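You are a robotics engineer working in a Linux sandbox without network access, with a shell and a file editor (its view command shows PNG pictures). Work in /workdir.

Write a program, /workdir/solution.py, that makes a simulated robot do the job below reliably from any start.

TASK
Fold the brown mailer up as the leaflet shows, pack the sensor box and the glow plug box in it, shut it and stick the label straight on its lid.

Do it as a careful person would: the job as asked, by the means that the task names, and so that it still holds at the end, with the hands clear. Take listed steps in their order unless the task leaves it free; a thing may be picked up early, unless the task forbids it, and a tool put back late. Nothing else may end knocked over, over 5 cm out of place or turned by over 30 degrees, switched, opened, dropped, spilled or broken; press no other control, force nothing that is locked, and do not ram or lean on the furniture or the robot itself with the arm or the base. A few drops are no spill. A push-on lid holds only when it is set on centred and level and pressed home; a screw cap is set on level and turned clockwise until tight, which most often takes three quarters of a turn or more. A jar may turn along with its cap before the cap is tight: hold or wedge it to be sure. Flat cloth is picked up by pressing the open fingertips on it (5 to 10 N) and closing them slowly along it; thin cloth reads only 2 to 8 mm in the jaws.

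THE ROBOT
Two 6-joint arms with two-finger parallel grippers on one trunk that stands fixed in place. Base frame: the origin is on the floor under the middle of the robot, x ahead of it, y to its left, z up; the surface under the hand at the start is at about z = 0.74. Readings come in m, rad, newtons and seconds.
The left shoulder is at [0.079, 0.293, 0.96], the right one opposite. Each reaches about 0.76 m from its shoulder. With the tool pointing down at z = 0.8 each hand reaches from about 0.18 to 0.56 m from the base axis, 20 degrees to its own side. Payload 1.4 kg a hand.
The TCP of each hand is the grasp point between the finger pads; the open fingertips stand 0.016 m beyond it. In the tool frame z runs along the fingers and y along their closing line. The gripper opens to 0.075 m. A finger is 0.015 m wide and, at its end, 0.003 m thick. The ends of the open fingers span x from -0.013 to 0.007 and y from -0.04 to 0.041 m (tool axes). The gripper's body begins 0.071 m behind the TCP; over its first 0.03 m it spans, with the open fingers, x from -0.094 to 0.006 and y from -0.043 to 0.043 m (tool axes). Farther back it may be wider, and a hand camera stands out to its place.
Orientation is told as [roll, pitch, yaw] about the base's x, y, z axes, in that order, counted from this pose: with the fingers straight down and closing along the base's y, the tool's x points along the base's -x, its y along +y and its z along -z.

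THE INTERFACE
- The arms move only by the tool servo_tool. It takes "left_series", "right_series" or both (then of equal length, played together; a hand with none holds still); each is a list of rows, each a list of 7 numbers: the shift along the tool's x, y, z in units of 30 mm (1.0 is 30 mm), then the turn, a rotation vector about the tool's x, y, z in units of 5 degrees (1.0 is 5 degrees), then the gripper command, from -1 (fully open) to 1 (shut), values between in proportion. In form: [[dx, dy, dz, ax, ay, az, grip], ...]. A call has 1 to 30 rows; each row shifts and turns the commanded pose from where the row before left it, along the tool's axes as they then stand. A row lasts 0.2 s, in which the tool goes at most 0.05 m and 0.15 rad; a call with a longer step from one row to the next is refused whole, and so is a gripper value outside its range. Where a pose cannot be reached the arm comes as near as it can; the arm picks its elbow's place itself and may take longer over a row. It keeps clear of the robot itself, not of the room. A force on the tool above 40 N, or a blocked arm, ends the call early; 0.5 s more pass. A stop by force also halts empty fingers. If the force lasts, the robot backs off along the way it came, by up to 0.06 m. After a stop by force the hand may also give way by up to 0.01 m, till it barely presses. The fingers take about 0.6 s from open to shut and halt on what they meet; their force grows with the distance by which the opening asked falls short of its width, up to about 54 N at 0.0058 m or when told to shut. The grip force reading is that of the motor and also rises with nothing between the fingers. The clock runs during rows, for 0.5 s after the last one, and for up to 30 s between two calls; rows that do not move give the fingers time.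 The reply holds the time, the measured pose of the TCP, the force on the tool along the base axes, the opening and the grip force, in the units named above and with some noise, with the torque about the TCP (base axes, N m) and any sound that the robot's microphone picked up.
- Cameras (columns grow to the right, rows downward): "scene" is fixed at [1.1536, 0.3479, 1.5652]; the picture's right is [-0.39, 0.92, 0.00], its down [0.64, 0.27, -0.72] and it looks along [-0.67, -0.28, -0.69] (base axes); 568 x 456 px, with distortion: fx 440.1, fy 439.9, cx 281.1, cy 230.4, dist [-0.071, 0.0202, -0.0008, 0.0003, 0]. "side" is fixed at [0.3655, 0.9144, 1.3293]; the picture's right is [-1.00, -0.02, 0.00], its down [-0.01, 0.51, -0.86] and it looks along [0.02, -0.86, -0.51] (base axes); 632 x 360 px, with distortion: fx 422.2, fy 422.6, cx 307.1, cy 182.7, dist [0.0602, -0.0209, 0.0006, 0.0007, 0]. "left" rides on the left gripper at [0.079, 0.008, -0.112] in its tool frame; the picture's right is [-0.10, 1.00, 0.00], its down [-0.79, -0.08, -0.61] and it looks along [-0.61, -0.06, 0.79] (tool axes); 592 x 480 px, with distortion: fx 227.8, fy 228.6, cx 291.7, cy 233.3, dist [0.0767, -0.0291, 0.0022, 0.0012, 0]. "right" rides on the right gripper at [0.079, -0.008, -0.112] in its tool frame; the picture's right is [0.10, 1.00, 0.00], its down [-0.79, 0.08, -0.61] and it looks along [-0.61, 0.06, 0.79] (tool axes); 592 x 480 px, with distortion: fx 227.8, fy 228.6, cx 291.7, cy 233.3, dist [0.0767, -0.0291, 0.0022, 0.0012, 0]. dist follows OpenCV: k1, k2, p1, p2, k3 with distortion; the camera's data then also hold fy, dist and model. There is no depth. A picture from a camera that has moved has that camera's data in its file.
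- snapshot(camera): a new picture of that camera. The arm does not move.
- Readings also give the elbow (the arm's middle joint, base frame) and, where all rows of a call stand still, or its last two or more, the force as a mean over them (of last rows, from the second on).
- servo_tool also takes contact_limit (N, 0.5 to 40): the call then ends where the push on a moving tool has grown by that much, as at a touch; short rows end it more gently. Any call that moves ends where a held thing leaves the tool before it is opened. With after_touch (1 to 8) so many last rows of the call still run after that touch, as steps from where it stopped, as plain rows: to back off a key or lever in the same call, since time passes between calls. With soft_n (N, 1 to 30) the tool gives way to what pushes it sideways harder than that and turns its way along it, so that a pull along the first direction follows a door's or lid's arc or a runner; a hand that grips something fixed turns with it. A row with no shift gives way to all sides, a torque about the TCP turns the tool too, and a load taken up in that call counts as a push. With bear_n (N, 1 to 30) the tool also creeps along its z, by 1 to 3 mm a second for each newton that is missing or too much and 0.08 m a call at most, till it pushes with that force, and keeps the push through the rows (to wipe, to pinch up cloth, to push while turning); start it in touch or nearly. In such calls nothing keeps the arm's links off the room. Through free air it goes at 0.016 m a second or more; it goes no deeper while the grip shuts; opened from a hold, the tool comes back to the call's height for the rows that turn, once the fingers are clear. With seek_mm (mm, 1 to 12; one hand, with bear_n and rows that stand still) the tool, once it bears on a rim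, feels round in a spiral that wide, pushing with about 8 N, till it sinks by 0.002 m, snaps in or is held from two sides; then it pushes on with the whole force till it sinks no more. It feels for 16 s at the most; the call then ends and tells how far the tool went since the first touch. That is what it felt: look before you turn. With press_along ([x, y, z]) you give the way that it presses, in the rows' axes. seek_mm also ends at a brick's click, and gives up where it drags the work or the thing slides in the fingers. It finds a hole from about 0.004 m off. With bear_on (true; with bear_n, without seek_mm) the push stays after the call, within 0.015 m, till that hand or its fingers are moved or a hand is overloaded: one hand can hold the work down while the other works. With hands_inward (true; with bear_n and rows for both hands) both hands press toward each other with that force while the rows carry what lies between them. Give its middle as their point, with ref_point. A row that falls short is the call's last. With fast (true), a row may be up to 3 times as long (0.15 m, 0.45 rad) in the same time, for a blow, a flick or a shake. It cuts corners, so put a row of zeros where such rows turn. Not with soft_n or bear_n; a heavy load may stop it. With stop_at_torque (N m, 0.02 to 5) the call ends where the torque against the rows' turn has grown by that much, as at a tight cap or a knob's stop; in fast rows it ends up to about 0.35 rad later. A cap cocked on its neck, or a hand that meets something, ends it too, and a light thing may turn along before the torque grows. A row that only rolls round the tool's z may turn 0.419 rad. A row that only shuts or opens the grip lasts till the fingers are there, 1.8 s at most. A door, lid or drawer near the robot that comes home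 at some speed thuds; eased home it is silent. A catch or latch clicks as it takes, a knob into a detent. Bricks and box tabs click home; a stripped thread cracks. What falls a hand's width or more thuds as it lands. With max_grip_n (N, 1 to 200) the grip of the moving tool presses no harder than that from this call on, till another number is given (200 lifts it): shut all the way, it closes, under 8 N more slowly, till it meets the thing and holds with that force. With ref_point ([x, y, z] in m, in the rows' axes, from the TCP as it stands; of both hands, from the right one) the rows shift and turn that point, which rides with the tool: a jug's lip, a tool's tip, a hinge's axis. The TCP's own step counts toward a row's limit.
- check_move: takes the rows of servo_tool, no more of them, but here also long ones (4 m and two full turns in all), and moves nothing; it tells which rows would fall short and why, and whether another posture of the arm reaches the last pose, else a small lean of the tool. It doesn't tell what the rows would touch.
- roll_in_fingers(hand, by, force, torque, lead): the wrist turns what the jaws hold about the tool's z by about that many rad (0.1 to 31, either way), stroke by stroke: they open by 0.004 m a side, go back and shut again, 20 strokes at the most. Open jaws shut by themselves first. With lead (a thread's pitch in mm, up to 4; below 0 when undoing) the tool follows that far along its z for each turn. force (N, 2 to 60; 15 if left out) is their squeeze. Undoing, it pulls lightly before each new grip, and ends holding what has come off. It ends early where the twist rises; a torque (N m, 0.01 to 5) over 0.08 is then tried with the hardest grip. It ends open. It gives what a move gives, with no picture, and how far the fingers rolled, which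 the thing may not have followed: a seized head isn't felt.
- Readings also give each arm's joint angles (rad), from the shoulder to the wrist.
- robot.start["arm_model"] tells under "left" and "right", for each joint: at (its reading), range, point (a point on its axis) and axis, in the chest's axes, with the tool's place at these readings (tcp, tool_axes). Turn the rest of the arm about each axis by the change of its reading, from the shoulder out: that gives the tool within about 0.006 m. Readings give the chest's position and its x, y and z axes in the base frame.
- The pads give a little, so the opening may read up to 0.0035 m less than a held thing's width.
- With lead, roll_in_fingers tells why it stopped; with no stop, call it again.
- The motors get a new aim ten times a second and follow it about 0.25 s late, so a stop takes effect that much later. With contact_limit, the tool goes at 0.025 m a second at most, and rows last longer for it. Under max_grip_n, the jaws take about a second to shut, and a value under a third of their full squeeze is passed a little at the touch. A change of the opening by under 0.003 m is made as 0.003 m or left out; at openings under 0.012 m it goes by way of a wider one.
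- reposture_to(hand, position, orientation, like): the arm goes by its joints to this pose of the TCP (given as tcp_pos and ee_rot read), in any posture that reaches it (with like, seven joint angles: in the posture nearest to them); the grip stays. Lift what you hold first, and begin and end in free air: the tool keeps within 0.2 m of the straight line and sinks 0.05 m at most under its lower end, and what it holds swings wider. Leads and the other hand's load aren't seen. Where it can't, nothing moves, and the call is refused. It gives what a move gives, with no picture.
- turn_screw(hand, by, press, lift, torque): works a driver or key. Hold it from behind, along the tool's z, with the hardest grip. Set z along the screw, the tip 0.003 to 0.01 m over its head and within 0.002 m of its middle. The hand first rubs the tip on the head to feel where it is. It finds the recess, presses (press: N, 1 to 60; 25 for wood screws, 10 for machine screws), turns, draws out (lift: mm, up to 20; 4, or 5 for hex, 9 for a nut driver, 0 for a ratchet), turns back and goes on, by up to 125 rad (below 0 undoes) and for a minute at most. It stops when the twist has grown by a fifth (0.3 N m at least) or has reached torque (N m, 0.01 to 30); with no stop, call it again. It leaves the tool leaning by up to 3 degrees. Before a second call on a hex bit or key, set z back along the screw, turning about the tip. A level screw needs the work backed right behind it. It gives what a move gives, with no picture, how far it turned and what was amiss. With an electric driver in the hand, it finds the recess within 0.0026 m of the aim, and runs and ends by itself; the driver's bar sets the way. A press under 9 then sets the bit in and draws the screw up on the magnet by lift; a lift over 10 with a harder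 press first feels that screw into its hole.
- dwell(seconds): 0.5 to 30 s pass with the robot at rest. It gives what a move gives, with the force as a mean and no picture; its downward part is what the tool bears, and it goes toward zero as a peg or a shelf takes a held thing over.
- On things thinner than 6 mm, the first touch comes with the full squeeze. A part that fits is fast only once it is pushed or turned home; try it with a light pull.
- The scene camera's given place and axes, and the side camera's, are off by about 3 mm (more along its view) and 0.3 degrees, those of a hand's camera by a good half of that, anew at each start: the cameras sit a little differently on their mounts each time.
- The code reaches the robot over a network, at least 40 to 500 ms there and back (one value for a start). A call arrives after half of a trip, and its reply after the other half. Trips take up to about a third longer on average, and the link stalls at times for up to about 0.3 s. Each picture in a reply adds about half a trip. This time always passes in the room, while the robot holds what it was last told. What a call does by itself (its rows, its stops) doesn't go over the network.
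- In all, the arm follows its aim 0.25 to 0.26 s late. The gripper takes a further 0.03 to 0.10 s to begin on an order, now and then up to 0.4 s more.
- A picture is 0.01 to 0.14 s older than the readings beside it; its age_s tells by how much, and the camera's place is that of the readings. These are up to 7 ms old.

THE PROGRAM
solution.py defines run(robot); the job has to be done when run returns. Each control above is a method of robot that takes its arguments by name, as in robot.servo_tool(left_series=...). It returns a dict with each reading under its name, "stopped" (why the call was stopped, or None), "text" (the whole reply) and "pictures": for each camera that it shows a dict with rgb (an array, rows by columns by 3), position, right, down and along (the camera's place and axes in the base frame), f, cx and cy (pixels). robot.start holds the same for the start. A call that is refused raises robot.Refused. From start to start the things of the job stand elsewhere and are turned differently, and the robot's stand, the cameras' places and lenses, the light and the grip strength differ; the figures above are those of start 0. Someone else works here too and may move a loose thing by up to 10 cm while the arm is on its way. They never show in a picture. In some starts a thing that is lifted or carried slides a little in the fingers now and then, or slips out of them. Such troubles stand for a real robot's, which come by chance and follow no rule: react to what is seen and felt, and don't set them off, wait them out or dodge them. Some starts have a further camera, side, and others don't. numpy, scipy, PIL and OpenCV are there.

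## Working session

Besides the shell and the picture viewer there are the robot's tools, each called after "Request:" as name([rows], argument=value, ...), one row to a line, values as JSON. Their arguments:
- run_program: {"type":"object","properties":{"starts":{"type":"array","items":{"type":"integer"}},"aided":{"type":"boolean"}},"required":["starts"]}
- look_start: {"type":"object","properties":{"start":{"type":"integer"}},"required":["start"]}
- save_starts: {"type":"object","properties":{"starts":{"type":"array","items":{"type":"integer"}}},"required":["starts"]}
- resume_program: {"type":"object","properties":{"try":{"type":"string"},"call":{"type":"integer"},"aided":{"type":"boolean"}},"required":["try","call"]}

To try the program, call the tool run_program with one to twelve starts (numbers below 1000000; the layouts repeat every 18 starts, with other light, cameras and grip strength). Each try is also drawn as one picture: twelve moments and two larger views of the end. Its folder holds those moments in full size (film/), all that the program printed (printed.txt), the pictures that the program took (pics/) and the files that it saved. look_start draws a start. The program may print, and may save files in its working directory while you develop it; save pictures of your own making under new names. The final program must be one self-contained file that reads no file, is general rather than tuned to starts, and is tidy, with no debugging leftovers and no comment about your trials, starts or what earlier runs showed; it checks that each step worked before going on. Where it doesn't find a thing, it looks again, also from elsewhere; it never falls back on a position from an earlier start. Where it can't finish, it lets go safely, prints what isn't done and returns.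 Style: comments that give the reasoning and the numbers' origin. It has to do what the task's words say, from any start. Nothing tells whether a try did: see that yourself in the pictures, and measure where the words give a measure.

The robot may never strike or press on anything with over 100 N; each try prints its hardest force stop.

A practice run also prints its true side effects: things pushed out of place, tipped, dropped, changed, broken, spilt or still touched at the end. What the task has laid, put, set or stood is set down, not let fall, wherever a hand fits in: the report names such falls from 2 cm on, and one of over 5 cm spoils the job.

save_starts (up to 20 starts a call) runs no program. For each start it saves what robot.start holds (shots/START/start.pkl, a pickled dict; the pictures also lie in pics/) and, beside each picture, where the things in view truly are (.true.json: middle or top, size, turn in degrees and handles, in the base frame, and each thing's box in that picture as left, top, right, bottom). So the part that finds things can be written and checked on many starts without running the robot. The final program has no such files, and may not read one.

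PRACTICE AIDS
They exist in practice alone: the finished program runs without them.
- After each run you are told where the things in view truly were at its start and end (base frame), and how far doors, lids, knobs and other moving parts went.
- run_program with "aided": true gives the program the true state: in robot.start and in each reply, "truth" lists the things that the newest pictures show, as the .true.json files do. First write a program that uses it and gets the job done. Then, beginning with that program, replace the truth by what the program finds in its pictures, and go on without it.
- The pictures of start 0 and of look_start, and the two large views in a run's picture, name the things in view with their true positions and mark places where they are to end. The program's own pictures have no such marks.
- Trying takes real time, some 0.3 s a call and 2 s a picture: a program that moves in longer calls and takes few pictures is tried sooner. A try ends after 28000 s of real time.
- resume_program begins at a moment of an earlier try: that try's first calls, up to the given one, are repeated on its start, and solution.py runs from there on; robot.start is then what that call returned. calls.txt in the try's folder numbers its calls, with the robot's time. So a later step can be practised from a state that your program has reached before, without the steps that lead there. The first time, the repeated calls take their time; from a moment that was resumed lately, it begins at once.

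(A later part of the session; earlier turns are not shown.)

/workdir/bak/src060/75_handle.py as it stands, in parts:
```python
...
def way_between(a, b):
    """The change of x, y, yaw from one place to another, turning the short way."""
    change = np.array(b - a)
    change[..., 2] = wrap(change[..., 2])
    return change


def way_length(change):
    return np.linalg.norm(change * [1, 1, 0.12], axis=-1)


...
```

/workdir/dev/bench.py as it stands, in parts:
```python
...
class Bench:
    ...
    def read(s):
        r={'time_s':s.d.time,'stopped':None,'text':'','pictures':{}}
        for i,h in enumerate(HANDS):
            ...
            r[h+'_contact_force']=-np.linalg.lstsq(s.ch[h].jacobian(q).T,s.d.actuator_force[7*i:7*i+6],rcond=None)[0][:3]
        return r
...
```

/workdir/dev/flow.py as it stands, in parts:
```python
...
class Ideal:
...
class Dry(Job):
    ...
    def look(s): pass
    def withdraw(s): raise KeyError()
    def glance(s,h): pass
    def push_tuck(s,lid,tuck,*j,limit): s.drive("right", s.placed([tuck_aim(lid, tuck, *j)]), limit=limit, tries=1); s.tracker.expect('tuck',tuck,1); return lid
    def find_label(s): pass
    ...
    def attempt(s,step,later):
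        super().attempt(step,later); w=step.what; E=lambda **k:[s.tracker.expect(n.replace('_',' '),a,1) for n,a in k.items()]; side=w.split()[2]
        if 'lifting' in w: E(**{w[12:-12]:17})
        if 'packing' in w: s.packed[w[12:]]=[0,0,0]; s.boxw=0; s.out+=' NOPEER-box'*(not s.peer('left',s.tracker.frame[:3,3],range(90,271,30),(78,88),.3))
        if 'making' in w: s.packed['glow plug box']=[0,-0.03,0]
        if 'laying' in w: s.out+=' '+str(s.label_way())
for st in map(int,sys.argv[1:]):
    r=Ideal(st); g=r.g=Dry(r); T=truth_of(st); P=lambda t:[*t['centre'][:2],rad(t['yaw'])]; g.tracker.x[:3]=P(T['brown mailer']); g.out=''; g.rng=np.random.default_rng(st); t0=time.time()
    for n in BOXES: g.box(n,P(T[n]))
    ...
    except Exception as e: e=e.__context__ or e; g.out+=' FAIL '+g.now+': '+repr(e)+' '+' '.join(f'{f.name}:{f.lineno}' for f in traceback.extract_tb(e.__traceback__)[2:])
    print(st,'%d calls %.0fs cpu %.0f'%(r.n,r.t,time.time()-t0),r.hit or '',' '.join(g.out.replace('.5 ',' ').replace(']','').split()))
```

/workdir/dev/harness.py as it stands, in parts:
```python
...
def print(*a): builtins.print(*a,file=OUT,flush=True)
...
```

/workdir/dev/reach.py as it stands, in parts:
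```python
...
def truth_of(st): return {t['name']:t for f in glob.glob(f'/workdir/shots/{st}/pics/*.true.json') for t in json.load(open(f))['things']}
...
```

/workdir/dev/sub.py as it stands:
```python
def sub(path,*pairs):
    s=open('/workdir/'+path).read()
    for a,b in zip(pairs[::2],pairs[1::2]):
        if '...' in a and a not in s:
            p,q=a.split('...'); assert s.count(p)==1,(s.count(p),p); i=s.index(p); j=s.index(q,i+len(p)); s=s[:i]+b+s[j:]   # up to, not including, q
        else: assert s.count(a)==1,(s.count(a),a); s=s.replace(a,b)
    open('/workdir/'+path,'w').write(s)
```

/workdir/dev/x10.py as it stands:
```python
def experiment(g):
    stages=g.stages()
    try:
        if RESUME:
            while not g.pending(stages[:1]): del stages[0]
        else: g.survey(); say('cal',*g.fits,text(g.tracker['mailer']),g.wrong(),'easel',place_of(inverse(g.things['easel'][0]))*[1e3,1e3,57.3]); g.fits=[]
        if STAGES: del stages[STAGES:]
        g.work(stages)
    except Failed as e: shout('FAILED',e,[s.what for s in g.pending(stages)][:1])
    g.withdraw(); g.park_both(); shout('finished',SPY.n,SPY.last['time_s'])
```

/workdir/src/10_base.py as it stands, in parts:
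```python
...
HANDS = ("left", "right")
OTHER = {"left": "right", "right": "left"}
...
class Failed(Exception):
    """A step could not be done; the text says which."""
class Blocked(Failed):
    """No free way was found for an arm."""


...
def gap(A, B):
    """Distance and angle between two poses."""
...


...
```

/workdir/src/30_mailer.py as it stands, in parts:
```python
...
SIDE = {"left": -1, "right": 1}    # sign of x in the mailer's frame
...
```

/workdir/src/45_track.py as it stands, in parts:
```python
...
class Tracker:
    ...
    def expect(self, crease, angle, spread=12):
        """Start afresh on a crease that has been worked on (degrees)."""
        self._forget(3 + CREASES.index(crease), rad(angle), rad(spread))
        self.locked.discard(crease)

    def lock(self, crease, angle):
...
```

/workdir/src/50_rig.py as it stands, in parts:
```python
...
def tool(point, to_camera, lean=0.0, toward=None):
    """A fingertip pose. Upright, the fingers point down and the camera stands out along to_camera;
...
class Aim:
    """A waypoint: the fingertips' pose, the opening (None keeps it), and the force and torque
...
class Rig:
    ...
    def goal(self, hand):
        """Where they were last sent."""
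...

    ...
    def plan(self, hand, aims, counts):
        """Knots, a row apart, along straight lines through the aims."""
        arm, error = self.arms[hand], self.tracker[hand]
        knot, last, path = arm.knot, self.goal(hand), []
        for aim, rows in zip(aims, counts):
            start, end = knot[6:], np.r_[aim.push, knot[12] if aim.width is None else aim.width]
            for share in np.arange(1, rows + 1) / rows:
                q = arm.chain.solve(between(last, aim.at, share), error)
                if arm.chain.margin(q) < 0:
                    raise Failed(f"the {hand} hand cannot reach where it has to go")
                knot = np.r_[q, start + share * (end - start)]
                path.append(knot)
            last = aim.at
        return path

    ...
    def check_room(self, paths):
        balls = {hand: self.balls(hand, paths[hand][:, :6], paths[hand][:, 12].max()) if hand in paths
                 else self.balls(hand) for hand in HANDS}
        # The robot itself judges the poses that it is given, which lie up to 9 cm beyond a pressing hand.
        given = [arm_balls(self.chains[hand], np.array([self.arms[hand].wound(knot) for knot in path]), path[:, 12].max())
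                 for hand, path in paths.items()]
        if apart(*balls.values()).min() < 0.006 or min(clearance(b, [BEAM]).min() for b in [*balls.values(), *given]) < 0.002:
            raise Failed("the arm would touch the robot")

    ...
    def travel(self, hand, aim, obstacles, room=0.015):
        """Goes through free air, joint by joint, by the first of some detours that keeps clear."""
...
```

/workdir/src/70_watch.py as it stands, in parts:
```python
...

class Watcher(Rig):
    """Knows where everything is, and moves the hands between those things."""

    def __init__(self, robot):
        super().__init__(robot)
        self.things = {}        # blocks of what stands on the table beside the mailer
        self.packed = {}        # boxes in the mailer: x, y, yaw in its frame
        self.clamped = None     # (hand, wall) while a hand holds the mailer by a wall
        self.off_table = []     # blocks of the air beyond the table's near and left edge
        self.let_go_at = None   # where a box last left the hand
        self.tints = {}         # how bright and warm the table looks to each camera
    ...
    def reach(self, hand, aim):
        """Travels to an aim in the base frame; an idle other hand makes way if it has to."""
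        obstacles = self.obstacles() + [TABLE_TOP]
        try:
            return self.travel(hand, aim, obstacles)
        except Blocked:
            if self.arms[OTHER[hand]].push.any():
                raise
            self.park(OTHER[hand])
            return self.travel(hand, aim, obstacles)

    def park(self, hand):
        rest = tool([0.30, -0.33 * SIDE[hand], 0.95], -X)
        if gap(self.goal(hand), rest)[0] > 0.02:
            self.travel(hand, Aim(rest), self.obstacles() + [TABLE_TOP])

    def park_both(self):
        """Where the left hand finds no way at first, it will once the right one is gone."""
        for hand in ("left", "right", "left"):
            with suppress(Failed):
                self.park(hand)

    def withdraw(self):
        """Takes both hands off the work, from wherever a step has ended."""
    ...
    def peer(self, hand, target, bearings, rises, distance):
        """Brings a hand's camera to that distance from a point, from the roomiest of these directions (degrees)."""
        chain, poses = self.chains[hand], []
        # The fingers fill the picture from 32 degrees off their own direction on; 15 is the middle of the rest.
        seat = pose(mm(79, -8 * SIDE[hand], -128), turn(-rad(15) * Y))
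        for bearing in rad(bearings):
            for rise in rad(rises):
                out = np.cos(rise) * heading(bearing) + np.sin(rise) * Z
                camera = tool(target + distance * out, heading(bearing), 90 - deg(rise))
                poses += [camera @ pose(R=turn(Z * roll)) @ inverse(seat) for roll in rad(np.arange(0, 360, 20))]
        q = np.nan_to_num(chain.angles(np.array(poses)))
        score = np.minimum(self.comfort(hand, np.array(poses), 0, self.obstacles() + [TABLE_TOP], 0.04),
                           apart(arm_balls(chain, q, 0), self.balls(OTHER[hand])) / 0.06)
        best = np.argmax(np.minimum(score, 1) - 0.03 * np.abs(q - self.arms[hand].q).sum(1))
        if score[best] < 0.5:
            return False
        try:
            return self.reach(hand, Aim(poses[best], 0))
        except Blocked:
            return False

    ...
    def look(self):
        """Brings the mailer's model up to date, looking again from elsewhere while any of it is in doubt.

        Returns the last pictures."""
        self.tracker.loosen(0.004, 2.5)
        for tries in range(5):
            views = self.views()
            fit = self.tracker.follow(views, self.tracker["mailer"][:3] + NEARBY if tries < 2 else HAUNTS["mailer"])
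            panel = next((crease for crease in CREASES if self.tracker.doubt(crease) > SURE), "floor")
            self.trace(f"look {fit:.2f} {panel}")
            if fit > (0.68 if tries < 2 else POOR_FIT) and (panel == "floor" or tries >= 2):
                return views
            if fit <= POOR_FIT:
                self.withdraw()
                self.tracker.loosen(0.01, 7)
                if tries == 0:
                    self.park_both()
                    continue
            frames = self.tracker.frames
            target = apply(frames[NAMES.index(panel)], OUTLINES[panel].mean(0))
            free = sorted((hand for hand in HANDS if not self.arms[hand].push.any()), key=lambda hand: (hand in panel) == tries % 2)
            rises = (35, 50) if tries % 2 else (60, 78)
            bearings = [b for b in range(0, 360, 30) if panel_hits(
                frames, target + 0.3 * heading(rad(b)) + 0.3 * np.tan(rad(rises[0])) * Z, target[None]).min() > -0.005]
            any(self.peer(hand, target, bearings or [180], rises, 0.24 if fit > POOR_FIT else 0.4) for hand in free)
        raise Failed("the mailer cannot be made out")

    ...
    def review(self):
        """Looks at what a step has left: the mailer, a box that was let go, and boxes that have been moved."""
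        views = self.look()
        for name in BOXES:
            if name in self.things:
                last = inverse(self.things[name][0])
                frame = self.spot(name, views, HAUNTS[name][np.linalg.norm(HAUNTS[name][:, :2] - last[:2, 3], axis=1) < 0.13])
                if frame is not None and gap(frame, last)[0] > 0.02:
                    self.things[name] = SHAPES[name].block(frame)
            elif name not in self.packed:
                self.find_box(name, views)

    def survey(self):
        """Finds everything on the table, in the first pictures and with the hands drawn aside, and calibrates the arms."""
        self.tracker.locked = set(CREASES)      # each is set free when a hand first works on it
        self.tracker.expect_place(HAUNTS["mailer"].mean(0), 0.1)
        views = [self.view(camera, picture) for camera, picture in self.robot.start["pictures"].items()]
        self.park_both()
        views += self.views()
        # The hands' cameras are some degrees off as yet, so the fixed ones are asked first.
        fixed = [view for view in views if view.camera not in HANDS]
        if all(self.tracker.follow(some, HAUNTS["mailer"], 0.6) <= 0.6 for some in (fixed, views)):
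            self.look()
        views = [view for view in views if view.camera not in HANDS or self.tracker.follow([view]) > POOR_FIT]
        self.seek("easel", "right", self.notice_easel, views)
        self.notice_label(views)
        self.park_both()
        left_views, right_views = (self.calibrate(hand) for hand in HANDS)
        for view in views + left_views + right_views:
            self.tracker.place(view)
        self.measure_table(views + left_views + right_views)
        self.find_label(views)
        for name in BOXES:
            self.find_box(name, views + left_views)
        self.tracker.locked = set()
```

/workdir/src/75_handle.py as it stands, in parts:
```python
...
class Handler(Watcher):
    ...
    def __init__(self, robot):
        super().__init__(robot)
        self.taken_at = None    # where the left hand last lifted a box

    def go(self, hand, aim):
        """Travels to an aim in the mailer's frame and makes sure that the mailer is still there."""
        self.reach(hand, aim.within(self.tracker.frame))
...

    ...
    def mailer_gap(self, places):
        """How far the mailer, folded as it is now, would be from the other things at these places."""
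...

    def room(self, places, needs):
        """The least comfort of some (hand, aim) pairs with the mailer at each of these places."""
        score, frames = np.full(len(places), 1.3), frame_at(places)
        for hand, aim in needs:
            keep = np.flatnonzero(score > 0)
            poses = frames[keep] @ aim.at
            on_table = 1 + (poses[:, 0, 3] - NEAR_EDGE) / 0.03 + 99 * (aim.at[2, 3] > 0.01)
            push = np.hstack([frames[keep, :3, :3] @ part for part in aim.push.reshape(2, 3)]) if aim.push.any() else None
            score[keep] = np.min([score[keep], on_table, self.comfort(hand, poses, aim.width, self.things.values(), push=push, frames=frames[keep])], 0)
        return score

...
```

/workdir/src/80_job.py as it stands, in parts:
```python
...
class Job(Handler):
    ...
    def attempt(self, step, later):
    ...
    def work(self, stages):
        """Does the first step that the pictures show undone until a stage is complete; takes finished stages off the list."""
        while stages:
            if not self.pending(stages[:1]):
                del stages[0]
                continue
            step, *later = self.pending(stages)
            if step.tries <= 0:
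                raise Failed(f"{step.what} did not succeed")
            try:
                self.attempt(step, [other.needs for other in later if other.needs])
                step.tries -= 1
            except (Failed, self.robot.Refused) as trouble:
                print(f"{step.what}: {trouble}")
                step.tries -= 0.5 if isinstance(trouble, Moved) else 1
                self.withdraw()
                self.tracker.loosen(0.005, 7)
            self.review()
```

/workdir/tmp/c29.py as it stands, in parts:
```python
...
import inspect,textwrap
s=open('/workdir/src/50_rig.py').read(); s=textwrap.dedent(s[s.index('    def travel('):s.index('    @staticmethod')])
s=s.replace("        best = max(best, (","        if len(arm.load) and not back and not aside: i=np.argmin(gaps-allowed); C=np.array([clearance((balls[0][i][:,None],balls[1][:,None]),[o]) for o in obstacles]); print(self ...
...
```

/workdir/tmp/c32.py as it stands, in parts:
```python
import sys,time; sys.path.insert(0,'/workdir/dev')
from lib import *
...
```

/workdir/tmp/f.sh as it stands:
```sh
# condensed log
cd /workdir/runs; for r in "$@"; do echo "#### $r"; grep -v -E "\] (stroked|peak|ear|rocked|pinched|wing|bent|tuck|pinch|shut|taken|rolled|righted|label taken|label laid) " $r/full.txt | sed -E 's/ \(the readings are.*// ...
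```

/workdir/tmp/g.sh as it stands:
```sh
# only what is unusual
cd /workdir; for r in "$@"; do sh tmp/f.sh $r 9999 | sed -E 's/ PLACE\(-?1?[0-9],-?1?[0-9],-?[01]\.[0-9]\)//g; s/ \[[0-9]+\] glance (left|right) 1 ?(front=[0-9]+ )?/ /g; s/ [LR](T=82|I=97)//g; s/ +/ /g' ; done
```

```bash
cd /workdir && export OMP_NUM_THREADS=1 && cat > tmp/e.py <<'E'
import sys; sys.path.insert(0,'/workdir/dev')
from sub import sub
sub('src/70_watch.py','''      # each is set free when a hand first works on it
''','\n','gap(frame, last)[0] > 0.02:','gap(frame, last)[0] > 0.04:     # half hidden, a box may seem 3 cm off',
'''            return self.reach(hand, Aim(poses[best], 0))
        except Blocked:''','''            return self.reach(hand, Aim(poses[best], 0))
        except Failed:''')
sub('src/45_track.py','''        self.locked.discard(crease)
''','')
E
python3 tmp/e.py; tail -8 src/70_watch.py; for s in 101 102 105 110 116; do sh tmp/g.sh 069_start$s 2>/dev/null | grep -E "####|!|PEER|: " | cut -c1-330; done | grep -v 9999
```

```text
        left_views, right_views = (self.calibrate(hand) for hand in HANDS)
        for view in views + left_views + right_views:
            self.tracker.place(view)
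        self.measure_table(views + left_views + right_views)
        self.find_label(views)
        for name in BOXES:
            self.find_box(name, views + left_views)
        self.tracker.locked = set()
#### 069_start101
 == raising front wall to [400. 80.] -35 room 1.29 [221] look 0.93 (399,82,325) back=77 tuck=17 [258] look 0.87 (407,86,330) front=41 lid=5 LBE=-2 RFE=-5 !LBE=-2(-9)
 == raising front wall !LBE=-2(-9) [273] glance right 5 back=74 LW=-3 !LBE=-1(-9) [299] look 0.93 (407,87,330) front=88 back=74 lid=5 LFE=-13 LBE=-0 LW=-3 RFE=-9 !LBE=-0(-9)
 == rolling left wall [427] glance left 1 (500,15,289) back=85 lid=-3 [455] !! heard: click, click [463] look 0.94 (499,16,290) LO=90 LT=83 [467] look 0.93 back=88 LFE=90 LBE=90 RW=-4 
 == rolling right wall [591] !! heard: click, click [599] look 0.93 (426,162,260) tuck=13 RO=90 RT=92 RI=95 !RT=92(82) [603] look 0.93 RBE=90 
 == shutting lid to [387.5 60. ] -105 [920] look 0.96 (388,59,255) [994] look 0.99 (390,59,255) lid=95 tuck=83 LW=77 RW=89 !LW=77(98) !RW=89(97) [998] look 0.99 lid=90 tuck=90 LW=90
#### 069_start102
 == rolling left wall [378] !! heard: click, click [386] look 0.97 (472,78,-70) back=87 LO=90 LT=89 LI=98 RBE=-3 RW=1 !LT=89(79) [390] look 0.95 LFE=90 LBE=90 
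 == rolling right wall [512] !! (right hand): held thing left tool; commanded pose is now measured one [514] !! heard: click, click [522] look 0.96 (420,121,-100) RO=91 RT=89 [526] look 0.96 RFE=90 
 == folding right wing [680] !! left forearm leant on something, up to 5 N: [686] look 0.94 (392,141,-85) tuck=44 RW=97 
 == folding left wing lid=-0 TILT 1 [722] PEER left [417.2 225.7 859.2] True [726] look 0.89 left wing 0.95 (392,139,-86) tuck=38 LW=97 
 == shutting lid to [387.5 60. ] -105 [751] look 0.89 (385,59,-105) RW=100 [838] look 0.98 lid=87 tuck=89 LW=89 LT=81 RW=90 !LW=89(97) !RW=90(96) [842] look 0.97 
#### 069_start105
 == raising back wall to [387.5 60. ] -30 [142] !! (left hand): force 40 N [151] look 0.97 (384,55,-29) RFE=3 [204] look 0.91 (370,44,-27) front=11 back=81 lid=-4 tuck=18 LFE=5 LBE=-13 RBE=-12 
 == rolling left wall [395] !! heard: click, click [403] look 0.97 LO=91 LT=80 LI=98 [407] look 0.96 lid=-7 LFE=90 LBE=90 
 == rolling right wall [519] !! (right hand): held thing left tool; commanded pose is now measured one [523] !! heard: click, click [531] look 0.99 RO=91 RT=91 RI=95 [535] look 0.99 RFE=90 RBE=90 
 == folding right wing [696] !! left forearm leant on something, up to 4 N: [702] look 0.94 RW=96 
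 == shutting lid to [387.5 60. ] -105 [763] look 0.97 (386,59,-106) [839] !! (right hand): held thing left tool; commanded pose is now measured one [853] look 0.99 lid=88 tuck=89 LW=89 RW=90 !LW=89(97) !RW=90(98) [857] look 0.99 
#### 069_start110
 == rolling left wall [357] !! (left hand): held thing left tool; commanded pose is now measured one [367] !! (left hand): held thing left tool; commanded pose is now measured one [372] !! heard: click, click [381] look 0.96 (474,-20,-74) LO=91 LT=70 LI=98 !LT=70(79) [385] look 0.96 back=88 LFE=90 LBE=90 
 == rolling right wall [508] !! heard: click, click [516] look 0.97 (447,60,-107) RO=91 RT=90 RI=95 !RT=90(84) [520] look 0.97 RFE=90 RBE=90 
 == folding right wing [669] !! left forearm leant on something, up to 9 N: [675] look 0.96 (381,141,-87) tuck=48 RW=97 
 == folding left wing [713] PEER left [408. 227.8 858.9] True [717] look 0.92 left wing 0.94 (382,140,-86) lid=3 tuck=41 LW=96 
 == shutting lid to [375. 60.] -105 [741] look 0.94 (374,60,-105) [815] !! (right hand): held thing left tool; commanded pose is now measured one [826] look 0.99 (377,50,-105) lid=88 tuck=89 LW=89 RW=90 !LW=89(95) [830] look 0.99 
#### 069_start116
 == rolling left wall [376] !! heard: click, click [383] look 0.89 LO=90 LT=81 LI=88 RW=-4 !LI=88(96) [386] look 0.88 back=89 lid=-3 LBE=90 
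 == rolling right wall [514] !! heard: click, click [521] look 0.99 (486,40,-110) RO=90 RT=92 RI=94 !RT=92(84) [524] look 0.98 RBE=90 
 == shutting lid to [387.5 60. ] -105 [734] look 0.96 (388,58,-106) RW=99 [795] !! (right hand): held thing left tool; commanded pose is now measured one [810] look 0.99 lid=93 tuck=84 LW=89 RW=90 !LW=89(96) !RW=90(97) [813] look 0.99 lid=90 tuck=90 
 == sticking label on to [412.5 40. ] -55 [828] look 0.99 (425,32,-43) [831] label (236,-451,-70) err (-4,-1,0) sticking label on: right hand cannot reach where it has to go [854] look 0.99 (424,34,-43) LW=90 RW=90 
 == sticking label on [858] PEER right [ 235.7 -450.8 815. ] True [861] PEER right [ 372. -350. 740.] True [864] PEER right [ 372. -176. 740.] True [867] PEER right [ 372. -524. 740.] True [870] PEER right [ 526. -350. 740.] True [873] PEER right [ 526. -176. 740.] True [876] PEER right [ 526. -524. 740.] True sticking label on:
 == sticking label on [885] PEER right [ 235.7 -450.8 815. ] True [888] PEER right [ 372. -350. 740.] True [891] PEER right [ 372. -176. 740.] True [894] PEER right [ 372. -524. 740.] True [897] PEER right [ 526. -350. 740.] True [900] PEER right [ 526. -176. 740.] True [903] PEER right [ 526. -524. 740.] True sticking label on:
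 == sticking label on [912] PEER right [ 235.7 -450.8 815. ] True [915] PEER right [ 372. -350. 740.] True [918] PEER right [ 372. -176. 740.] True [921] PEER right [ 372. -524. 740.] True [924] PEER right [ 526. -350. 740.] True [927] PEER right [ 526. -176. 740.] True [930] PEER right [ 526. -524. 740.] True sticking label on:
 == sticking label on [939] PEER right [ 235.7 -450.8 815. ] True [942] PEER right [ 372. -350. 740.] True [945] PEER right [ 372. -176. 740.] True [948] PEER right [ 372. -524. 740.] True [951] PEER right [ 526. -350. 740.] True [954] PEER right [ 526. -176. 740.] True [957] PEER right [ 526. -524. 740.] True sticking label on:
```

```bash
cd /workdir && for s in 101 102 103 105 110 116; do grep "\] tuck" runs/069_start$s/full.txt | sed -E 's/.*\] tuck //; s/ +[lr] off.*//; s/ +w[0-9].*//' | tr '\n' ';'; echo; done; python3 dev/flow.py 7 | cut -c1-100
```

```text
2/56 seen 5/49 r 42;8/63 seen 11/58 r 38;14/70 seen 17/65 r 39;19/77 seen 21/71 r 39;22/84 seen 26/79 r 38;26/91 seen 30/81 r 38;30/98 seen 35/92 r 37;37/108 seen 42/102 r 36;44/117 seen 42/111 r 45;
5/42 seen 5/48 r 46;8/49 seen 9/53 r 42;12/56 seen 11/60 r 44;14/63 seen 15/64 r 44;18/70 seen 19/71 r 42;21/77 seen 21/76 r 42;22/84 seen 23/83 r 42;23/91 seen 24/90 r 41;24/98 seen 27/95 r 39;29/108 seen 30/104 r 41;36/117 seen 34/111 r 43;
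4/42 seen 4/44 r 43;7/49 seen 9/49 r 42;12/56 seen 12/57 r 44;15/63 seen 16/64 r 44;19/70 seen 20/68 r 43;22/77 seen 22/77 r 43;23/84 seen 24/82 r 43;24/91 seen 25/88 r 42;25/98 seen 27/90 r 43;29/108 seen 31/104 r 42;36/117 seen 34/108 r 44;
-0/42 seen -1/47 r 46;2/49 seen 1/53 r 44;4/56 seen 4/59 r 42;7/63 seen 7/66 r 44;10/70 seen 10/72 r 43;12/77 seen 12/77 r 42;13/84 seen 14/82 r 40;14/91 seen 16/92 r 40;16/98 seen 16/99 r 40;18/108 seen 15/111 r 48;36/117 seen 35/115 r 46;
5/42 seen 6/46 r 43;9/49 seen 10/53 r 41;13/56 seen 14/59 r 43;17/63 seen 18/64 r 42;21/70 seen 21/71 r 42;23/77 seen 23/75 r 42;23/84 seen 26/83 r 41;26/91 seen 29/89 r 39;29/98 seen 32/93 r 38;34/108 seen 36/105 r 39;38/117 seen 37/118 r 43;
4/42 seen 5/43 r 44;8/49 seen 8/49 r 43;11/56 seen 11/55 r 42;14/63 seen 15/61 r 41;18/70 seen 19/68 r 41;21/77 seen 22/73 r 40;23/84 seen 24/80 r 39;24/91 seen 26/88 r 38;26/98 seen 29/93 r 37;31/108 seen 33/104 r 37;36/117 seen 37/112 r 40;
raising the front wall: the right hand finds no free way
7 101 calls 209s cpu 13  z20 z20 |lffe 387 120 -30 r1.30 |lffe 387 120 -30 r1.30 |rbw 350 40 -20 r0.
```

```bash
cd /workdir && export OMP_NUM_THREADS=1 && python3 dev/flow.py 7 | cut -c1-500; cat dev/reach.py | head -20 | cut -c1-200; (python3 dev/flow.py $(seq 100 109) > tmp/o1.txt 2>&1 & python3 dev/flow.py $(seq 110 119) > tmp/o2.txt 2>&1; wait); cat tmp/o1.txt tmp/o2.txt | sed -E 's/ z[0-9]+//g' | grep -E "FAIL|\{|NOPEER|GAP|Error" | cut -c1-500
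```

```text
raising the front wall: the right hand finds no free way
7 101 calls 209s cpu 13  z20 z20 |lffe 387 120 -30 r1.30 |lffe 387 120 -30 r1.30 |rbw 350 40 -20 r0.72 |rfw 362 120 -25 r1.30 FAIL raising the front wall: Blocked('the right hand finds no free way') attempt:414 raise_front:68 park:93 travel:259
import sys; sys.path.insert(0,'/workdir/dev')
from bench import *
CH={h:Chain(MODEL[h],np.array(CHEST)) for h in HANDS}
def frames(P):
    P=np.array(P,float); T=np.zeros((len(P),4,4)); c,s=np.cos(rad(P[:,2])),np.sin(rad(P[:,2]))
    T[:,0,0]=T[:,1,1]=c; T[:,0,1]=-s; T[:,1,0]=s; T[:,2,2]=T[:,3,3]=1; T[:,:2,3]=P[:,:2]; T[:,2,3]=TABLE; return T
def judge(hand,aim,P):
    q=CH[hand].angles(frames(P)@aim.at); m=CH[hand].margin(q); qq=np.nan_to_num(q)
    slack=np.minimum(qq-CH[hand].range[:,0],CH[hand].range[:,1]-qq); m=np.where(m==-1,-1,np.minimum(m,(3.1-qq[:,2]-0.0)*9))
    return m,slack.argmin(1)+1,clearance(arm_balls(CH[hand],qq,aim.width or 0),[BEAM])
def table(needs,P):
    print(' '*14+' '.join('%3.0f,%3.0f,%4.0f'%(p[0]*100,p[1]*100,p[2]) for p in P))
    for name,hand,aim in needs:
        m,j,c=judge(hand,aim,P); print('%-13s '%name+' '.join('   far      ' if a==-1 else ('%4.0f J%d '%(deg(a),b))+('B%3.0f'%(d*1000) if d<0.03 else '    ') for a,b,d in zip(m,j,c)))
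def region(needs,yaws,xs=np.arange(0.46,0.27,-0.03),ys=np.arange(0.18,-0.13,-0.03)):
    rows=['']*len(xs)
    for yaw in yaws:
        P=[(x,y,yaw) for x in xs for y in ys]; sc=np.full(len(P),9.)
        for name,hand,aim in needs:
            m,j,c=judge(hand,aim,P); sc=np.minimum(sc,np.minimum(deg(m)/2,c*1000/4))
115 106 calls 217s cpu 13  |lffe 387 120 -30 r1.30 |lffe 387 120 -30 r1.30 |rbw 350 40 -20 r0.71 |rbw 350 40 -20 r0.71 |rfw 362 120 -25 r1.30 FAIL raising the front wall: Blocked('the right hand finds no free way') attempt:414 raise_front:68 park:93 travel:259
```

```bash
cd /workdir && export OMP_NUM_THREADS=1 && cat > tmp/e.py <<'E'
import sys; sys.path.insert(0,'/workdir/dev')
from sub import sub
sub('src/10_base.py','"""No free way was found for an arm."""','"""An arm cannot get where it has to go."""')
s=open('/workdir/src/50_rig.py').read().replace('raise Failed(f"the {hand} hand cannot reach','raise Blocked(f"the {hand} hand cannot reach').replace('raise Failed("the arm would','raise Blocked("the arm would'); open('/workdir/src/50_rig.py','w').write(s)
sub('src/70_watch.py',
'''            self.park(OTHER[hand])
            return''','''            self.travel(OTHER[hand], RESTS[OTHER[hand]], obstacles)
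            return''',
'''    def park(self, hand):...    def withdraw(''','''    def park(self, hand):
        if gap(self.goal(hand), RESTS[hand].at)[0] > 0.02:
            self.reach(hand, RESTS[hand])

    def park_both(self):
        for hand in HANDS:
            with suppress(Failed):
                self.park(hand)

''',
'''

class Watcher''','''RESTS = {hand: Aim(tool([0.30, -0.33 * SIDE[hand], 0.95], -X)) for hand in HANDS}      # out of the way, before each shoulder


class Watcher''')
sub('src/75_handle.py',
'''last lifted a box
''','''last lifted a box
        self.awkward = []       # places of the mailer at which the arms have got in each other's way in this step
''',
'''        for hand, aim in needs:
            keep''','''        for place in self.awkward:
            score = np.minimum(score, 0.2 + way_length(way_between(place, places)) / 0.06)
        for hand, aim in needs:
            keep''')
sub('src/80_job.py',
'''                step.tries -= 1
''','''                step.tries -= 1
                self.awkward = []
''',
'''                self.withdraw()
                self.tracker''','''                self.withdraw()
                if isinstance(trouble, Blocked):
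                    self.awkward.append(self.tracker["mailer"][:3].copy())
                    self.park_both()
                self.tracker''')
sub('dev/flow.py',"    def withdraw(s): raise KeyError()\n","    def withdraw(s):\n        e=sys.exc_info()[1]; s.out+=' TROUBLE['+s.now+' '+'>'.join(f.name for f in traceback.extract_tb(e.__traceback__)[2:])+']'; super().withdraw()\n",
"r=Ideal(st); g=r.g=Dry(r); T=truth_of(st);","seed=st; st%=1000; r=Ideal(st); g=r.g=Dry(r); T=truth_of(st);","default_rng(st)","default_rng(seed); g.kick=g.rng.integers(22) if seed>999 else -1","print(st,","print(seed,",
"        super().attempt(step,later); w=","""        s.kick-=1
        if s.kick==-1:
            for _ in range(50):
                p=s.tracker.x[:3]+s.rng.uniform(-1,1,3)*[0.08,0.08,0.4]
                if s.mailer_gap(p[None])[0]>0.01 and p[0]>0.3: s.tracker.x[:3]=p; s.out+=' KICK'; break
        super().attempt(step,later); w=""")
E
python3 tmp/e.py; sed -n 1,14p src/70_watch.py | cut -c1-80; cat > tmp/big.sh <<'E'
cd /workdir; export OMP_NUM_THREADS=1
(python3 dev/flow.py $(seq ${1}000 ${1}017) $3 > tmp/o1.txt 2>&1 & python3 dev/flow.py $(seq ${2}100 ${2}117) $4 > tmp/o2.txt 2>&1; wait); cat tmp/o1.txt tmp/o2.txt | sed -E 's/ z[0-9]+//g; s/ taken -?1 [0-9]+//g; s/ r1.30//g' | grep -E "FAIL|\{|NOPEER|GAP-[0-9][0-9]|Error|TROUBLE" | cut -c1-600
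E
sh tmp/big.sh 1 2 7 115
```

```text
# ------------------------------------------------------------------ looking abo

NEARBY = grid_of(*[np.arange(-0.12, 0.13, 0.03)] * 2, rad(np.arange(-45, 46, 15)
INSIDE = grid_of(np.arange(-0.045, 0.05, 0.015), np.arange(-0.036, 0.04, 0.012),
# Poses of the left hand over the blank's middle that turn each joint well: plac
CALIBRATION = [(mm(0, 40, 150), 180, 0, 0), (mm(20, 40, 110), 130, 35, 130), (mm
               (mm(40, 80, 110), 160, 45, 75), (mm(-30, 40, 110), 220, 35, 120),
RESTS = {hand: Aim(tool([0.30, -0.33 * SIDE[hand], 0.95], -X)) for hand in HANDS


class Watcher(Rig):
    """Knows where everything is, and moves the hands between those things."""
```

```bash
cd /workdir && cat tmp/o1.txt tmp/o2.txt | awk '{printf "%s:%s ", $1,$2}'; grep -c KICK tmp/o1.txt tmp/o2.txt; NOSIDE="103 106" python3 dev/build.py dev/x10.py && wc -l solution.py && cp -r src bak/src070
```

```text
1000:489 1001:488 1002:499 1003:515 1004:489 1005:481 1006:543 1007:549 1008:501 1009:497 1010:509 1011:496 1012:506 1013:493 1014:556 1015:505 1016:491 1017:513 7:530 2100:496 2101:524 2102:501 2103:496 2104:531 2105:520 2106:491 2107:507 2108:489 2109:487 2110:489 2111:496 2112:508 2113:480 2114:545 2115:549 2116:519 2117:500 115:554 tmp/o1.txt:18
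tmp/o2.txt:18
resume []
2723 solution.py
```

Request:
run_program(starts=[103,106,107,116,114,115,119,122,108,109,111,113], aided=true)

```text
start 103: the program ran to its end; ended at 1390 s after 902 calls; force stops 0; side effects: none; picture: runs/070_start103/film.png
truly, at the start (base frame, m): brown mailer middle [0.412, -0.023, 0.741], turned -115.0 degrees; sensor box middle [0.599, 0.341, 0.75], turned 41.0 degrees; brown mailer inside top [0.415, -0.025, 0.743], turned -115.0 degrees; glow plug box middle [0.389, 0.29, 0.749], turned -3.0 degrees; label middle [0.505, -0.372, 0.815], turned -68.0 degrees; brown mailer left front ear middle [0.383, 0.116, 0.741], turned to -0.0 degrees (shut 90.0, open 0.0); brown mailer left inner wall middle [0.498, 0.157, 0.741], turned to 0.0 degrees (shut 90.0, open 0.0); brown mailer right front ear middle [0.285, -0.089, 0.741], turned to -0.0 degrees (shut 90.0, open 0.0); brown mailer left wall top middle [0.482, 0.125, 0.741], turned to 0.0 degrees (shut 90.0, open 0.0); brown mailer left outer wall middle [0.466, 0.091, 0.741], turned to -0.0 degrees (shut 90.0, open 0.0); brown mailer right outer wall middle [0.357, -0.138, 0.741], turned to -0.0 degrees (shut 90.0, open 0.0); brown mailer front wall middle [0.333, 0.014, 0.741], turned to 0.0 degrees (shut 90.0, open 0.0); brown mailer right wall top middle [0.341, -0.171, 0.741], turned to 0.0 degrees (shut 90.0, open 0.0); brown mailer right inner wall middle [0.326, -0.204, 0.741], turned to 0.0 degrees (shut 90.0, open 0.0); brown mailer left back ear middle [0.538, 0.043, 0.741], turned to 0.0 degrees (shut 90.0, open 0.0); brown mailer right back ear middle [0.441, -0.163, 0.741], turned to 0.0 degrees (shut 90.0, open 0.0)
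truly, at the end (base frame, m): brown mailer middle [0.371, 0.051, 0.741], turned -35.0 degrees; sensor box middle [0.376, 0.073, 0.753], turned -35.0 degrees; brown mailer inside top [0.373, 0.054, 0.743], turned -35.0 degrees; glow plug box middle [0.344, 0.035, 0.752], turned -36.0 degrees; label middle [0.389, 0.039, 0.808], turned -35.0 degrees; brown mailer left wall top middle [0.297, 0.103, 0.809], turned to 81.1 degrees (shut 90.0, open 0.0); brown mailer left back ear middle [0.314, 0.127, 0.773], turned to 89.5 degrees (shut 90.0, open 0.0); brown mailer left outer wall middle [0.294, 0.105, 0.775], turned to 89.7 degrees (shut 90.0, open 0.0); brown mailer left lid wing middle [0.307, 0.098, 0.782], turned to 97.3 degrees (shut 90.0, open 0.0); brown mailer left inner wall middle [0.3, 0.101, 0.777], turned to 98.2 degrees (shut 90.0, open 0.0); label feeder middle [0.545, -0.356, 0.777], turned -68.0 degrees; brown mailer left front ear middle [0.28, 0.078, 0.774], turned to 89.5 degrees (shut 90.0, open 0.0); brown mailer back wall middle [0.401, 0.095, 0.775], turned to 91.1 degrees (shut 90.0, open 0.0); brown mailer lid middle [0.371, 0.051, 0.806], turned to 91.4 degrees (shut 90.0, open 0.0); brown mailer tuck flap middle [0.341, 0.009, 0.774], turned to 88.2 degrees (shut 90.0, open 0.0); brown mailer front wall middle [0.34, 0.007, 0.775], turned to 89.3 degrees (shut 90.0, open 0.0)
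truly, parts that move: brown mailer left front ear turns from 90 (shut) to 0 (open) degrees: -0 at the start, -27.9 to 146.7 on the way, 89.5 at the end; brown mailer left inner wall turns from 90 (shut) to 0 (open) degrees: 0 at the start, 0 to 109 on the way, 98.2 at the end; brown mailer right front ear turns from 90 (shut) to 0 (open) degrees: -0 at the start, -27.9 to 146.7 on the way, 89.5 at the end; brown mailer left wall top turns from 90 (shut) to 0 (open) degrees: 0 at the start, -0.2 to 91 on the way, 81.1 at the end; brown mailer left outer wall turns from 90 (shut) to 0 (open) degrees: -0 at the start, -0 to 90.4 on the way, 89.7 at the end; brown mailer right outer wall turns from 90 (shut) to 0 (open) degrees: -0 at the start, -0 to 90.4 on the way, 89.6 at the end; brown mailer front wall turns from 90 (shut) to 0 (open) degrees: 0 at the start, 0 to 147.1 on the way, 89.3 at the end; brown mailer right wall top turns from 90 (shut) to 0 (open) degrees: 0 at the start, -0.4 to 99.3 on the way, 84.5 at the end
NO SIDE
label on lid None
label on lid [21.6 -0.6 -0.9]
finished 902 1390.3

start 106: the program ran to its end; ended at 1342 s after 866 calls; force stops 0; side effects: none; picture: runs/070_start106/film.png
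truly, at the start (base frame, m): brown mailer middle [0.392, -0.004, 0.741], turned -55.0 degrees; sensor box middle [0.559, 0.31, 0.75], turned 61.0 degrees; brown mailer inside top [0.395, -0.001, 0.743], turned -55.0 degrees; glow plug box middle [0.42, 0.286, 0.749], turned -31.0 degrees; label middle [0.317, -0.408, 0.815], turned -119.0 degrees; brown mailer front wall middle [0.32, -0.053, 0.741], turned to 0.0 degrees (shut 90.0, open 0.0); brown mailer right front ear middle [0.386, -0.146, 0.741], turned to -0.0 degrees (shut 90.0, open 0.0); brown mailer left back ear middle [0.397, 0.139, 0.741], turned to 0.0 degrees (shut 90.0, open 0.0); brown mailer left lid wing middle [0.473, 0.183, 0.741], turned to 0.0 degrees (shut 90.0, open 0.0); brown mailer left inner wall middle [0.278, 0.161, 0.741], turned to 0.0 degrees (shut 90.0, open 0.0); brown mailer left wall top middle [0.298, 0.131, 0.741], turned to 0.0 degrees (shut 90.0, open 0.0); brown mailer left front ear middle [0.256, 0.041, 0.741], turned to -0.0 degrees (shut 90.0, open 0.0); brown mailer right outer wall middle [0.464, -0.108, 0.741], turned to -0.0 degrees (shut 90.0, open 0.0); brown mailer left outer wall middle [0.319, 0.101, 0.741], turned to -0.0 degrees (shut 90.0, open 0.0); brown mailer right wall top middle [0.485, -0.138, 0.741], turned to 0.0 degrees (shut 90.0, open 0.0); brown mailer back wall middle [0.464, 0.046, 0.741], turned to -0.0 degrees (shut 90.0, open 0.0)
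truly, at the end (base frame, m): brown mailer middle [0.38, 0.034, 0.741], turned -66.0 degrees; sensor box middle [0.395, 0.05, 0.753], turned -66.0 degrees; brown mailer inside top [0.383, 0.035, 0.743], turned -66.0 degrees; glow plug box middle [0.35, 0.032, 0.752], turned -67.0 degrees; label middle [0.397, 0.019, 0.808], turned -65.0 degrees; label feeder middle [0.355, -0.429, 0.777], turned -119.0 degrees; brown mailer left wall top middle [0.343, 0.116, 0.809], turned to 83.2 degrees (shut 90.0, open 0.0); brown mailer left outer wall middle [0.342, 0.119, 0.775], turned to 89.6 degrees (shut 90.0, open 0.0); brown mailer left back ear middle [0.37, 0.128, 0.773], turned to 89.5 degrees (shut 90.0, open 0.0); brown mailer left inner wall middle [0.345, 0.113, 0.776], turned to 96.2 degrees (shut 90.0, open 0.0); brown mailer left lid wing middle [0.349, 0.107, 0.782], turned to 94.7 degrees (shut 90.0, open 0.0); brown mailer left front ear middle [0.315, 0.104, 0.774], turned to 89.5 degrees (shut 90.0, open 0.0); brown mailer right front ear middle [0.389, -0.061, 0.774], turned to 89.5 degrees (shut 90.0, open 0.0); brown mailer right wall top middle [0.416, -0.049, 0.809], turned to 85.5 degrees (shut 90.0, open 0.0); brown mailer lid middle [0.38, 0.034, 0.806], turned to 91.4 degrees (shut 90.0, open 0.0); brown mailer back wall middle [0.428, 0.056, 0.775], turned to 91.1 degrees (shut 90.0, open 0.0)
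truly, parts that move: brown mailer front wall turns from 90 (shut) to 0 (open) degrees: 0 at the start, 0 to 147.2 on the way, 89.3 at the end; brown mailer right front ear turns from 90 (shut) to 0 (open) degrees: -0 at the start, -28.3 to 150.1 on the way, 89.5 at the end; brown mailer left back ear turns from 90 (shut) to 0 (open) degrees: 0 at the start, -26.9 to 140.3 on the way, 89.5 at the end; brown mailer left lid wing turns from 90 (shut) to 0 (open) degrees: 0 at the start, 0 to 161.3 on the way, 94.7 at the end; brown mailer left inner wall turns from 90 (shut) to 0 (open) degrees: 0 at the start, 0 to 106.8 on the way, 96.2 at the end; brown mailer left wall top turns from 90 (shut) to 0 (open) degrees: 0 at the start, -0.2 to 94.5 on the way, 83.2 at the end; brown mailer left front ear turns from 90 (shut) to 0 (open) degrees: -0 at the start, -28.3 to 145 on the way, 89.5 at the end; brown mailer right outer wall turns from 90 (shut) to 0 (open) degrees: -0 at the start, -0.3 to 90.4 on the way, 89.6 at the end
NO SIDE
label on lid None
label on lid [21.   8.8  0.7]
finished 866 1341.5

start 107: the program ran to its end; ended at 1120 s after 908 calls; force stops 1, the hardest at 40 N; side effects: none; picture: runs/070_start107/film.png
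truly, at the start (base frame, m): brown mailer middle [0.257, -0.044, 0.741], turned -90.0 degrees; sensor box middle [0.282, 0.327, 0.75], turned -10.0 degrees; brown mailer inside top [0.261, -0.044, 0.743], turned -90.0 degrees; glow plug box middle [0.489, 0.203, 0.749], turned 177.0 degrees; label middle [0.315, -0.41, 0.815], turned -89.0 degrees; brown mailer left wall top middle [0.256, 0.12, 0.741], turned to 0.0 degrees (shut 90.0, open 0.0); brown mailer right outer wall middle [0.257, -0.171, 0.741], turned to -0.0 degrees (shut 90.0, open 0.0); brown mailer left inner wall middle [0.256, 0.156, 0.741], turned to 0.0 degrees (shut 90.0, open 0.0); brown mailer right back ear middle [0.343, -0.157, 0.741], turned to 0.0 degrees (shut 90.0, open 0.0); brown mailer left outer wall middle [0.256, 0.083, 0.741], turned to -0.0 degrees (shut 90.0, open 0.0); brown mailer left back ear middle [0.342, 0.07, 0.741], turned to 0.0 degrees (shut 90.0, open 0.0); brown mailer right wall top middle [0.257, -0.208, 0.741], turned to 0.0 degrees (shut 90.0, open 0.0); brown mailer right inner wall middle [0.257, -0.244, 0.741], turned to 0.0 degrees (shut 90.0, open 0.0); brown mailer right front ear middle [0.171, -0.158, 0.741], turned to -0.0 degrees (shut 90.0, open 0.0); brown mailer back wall middle [0.344, -0.043, 0.741], turned to -0.0 degrees (shut 90.0, open 0.0); brown mailer left lid wing middle [0.43, 0.064, 0.741], turned to 0.0 degrees (shut 90.0, open 0.0)
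truly, at the end (base frame, m): brown mailer middle [0.385, 0.014, 0.741], turned -58.0 degrees; label middle [0.4, -0.001, 0.808], turned -58.0 degrees; label feeder middle [0.358, -0.409, 0.777], turned -89.0 degrees; brown mailer left wall top middle [0.337, 0.091, 0.809], turned to 81.8 degrees (shut 90.0, open 0.0); brown mailer left outer wall middle [0.335, 0.093, 0.775], turned to 89.6 degrees (shut 90.0, open 0.0); brown mailer left inner wall middle [0.339, 0.087, 0.777], turned to 97.5 degrees (shut 90.0, open 0.0); brown mailer left lid wing middle [0.344, 0.083, 0.782], turned to 95.5 degrees (shut 90.0, open 0.0); brown mailer right front ear middle [0.408, -0.078, 0.774], turned to 89.5 degrees (shut 90.0, open 0.0); brown mailer right wall top middle [0.433, -0.062, 0.809], turned to 85.8 degrees (shut 90.0, open 0.0); brown mailer right outer wall middle [0.435, -0.065, 0.775], turned to 89.6 degrees (shut 90.0, open 0.0); brown mailer right inner wall middle [0.431, -0.059, 0.776], turned to 93.5 degrees (shut 90.0, open 0.0); brown mailer right lid wing middle [0.429, -0.051, 0.782], turned to 97.4 degrees (shut 90.0, open 0.0); brown mailer front wall middle [0.339, -0.015, 0.775], turned to 89.3 degrees (shut 90.0, open 0.0); brown mailer tuck flap middle [0.342, -0.013, 0.774], turned to 88.1 degrees (shut 90.0, open 0.0); brown mailer lid middle [0.385, 0.015, 0.806], turned to 91.5 degrees (shut 90.0, open 0.0); brown mailer back wall middle [0.43, 0.043, 0.775], turned to 91.0 degrees (shut 90.0, open 0.0)
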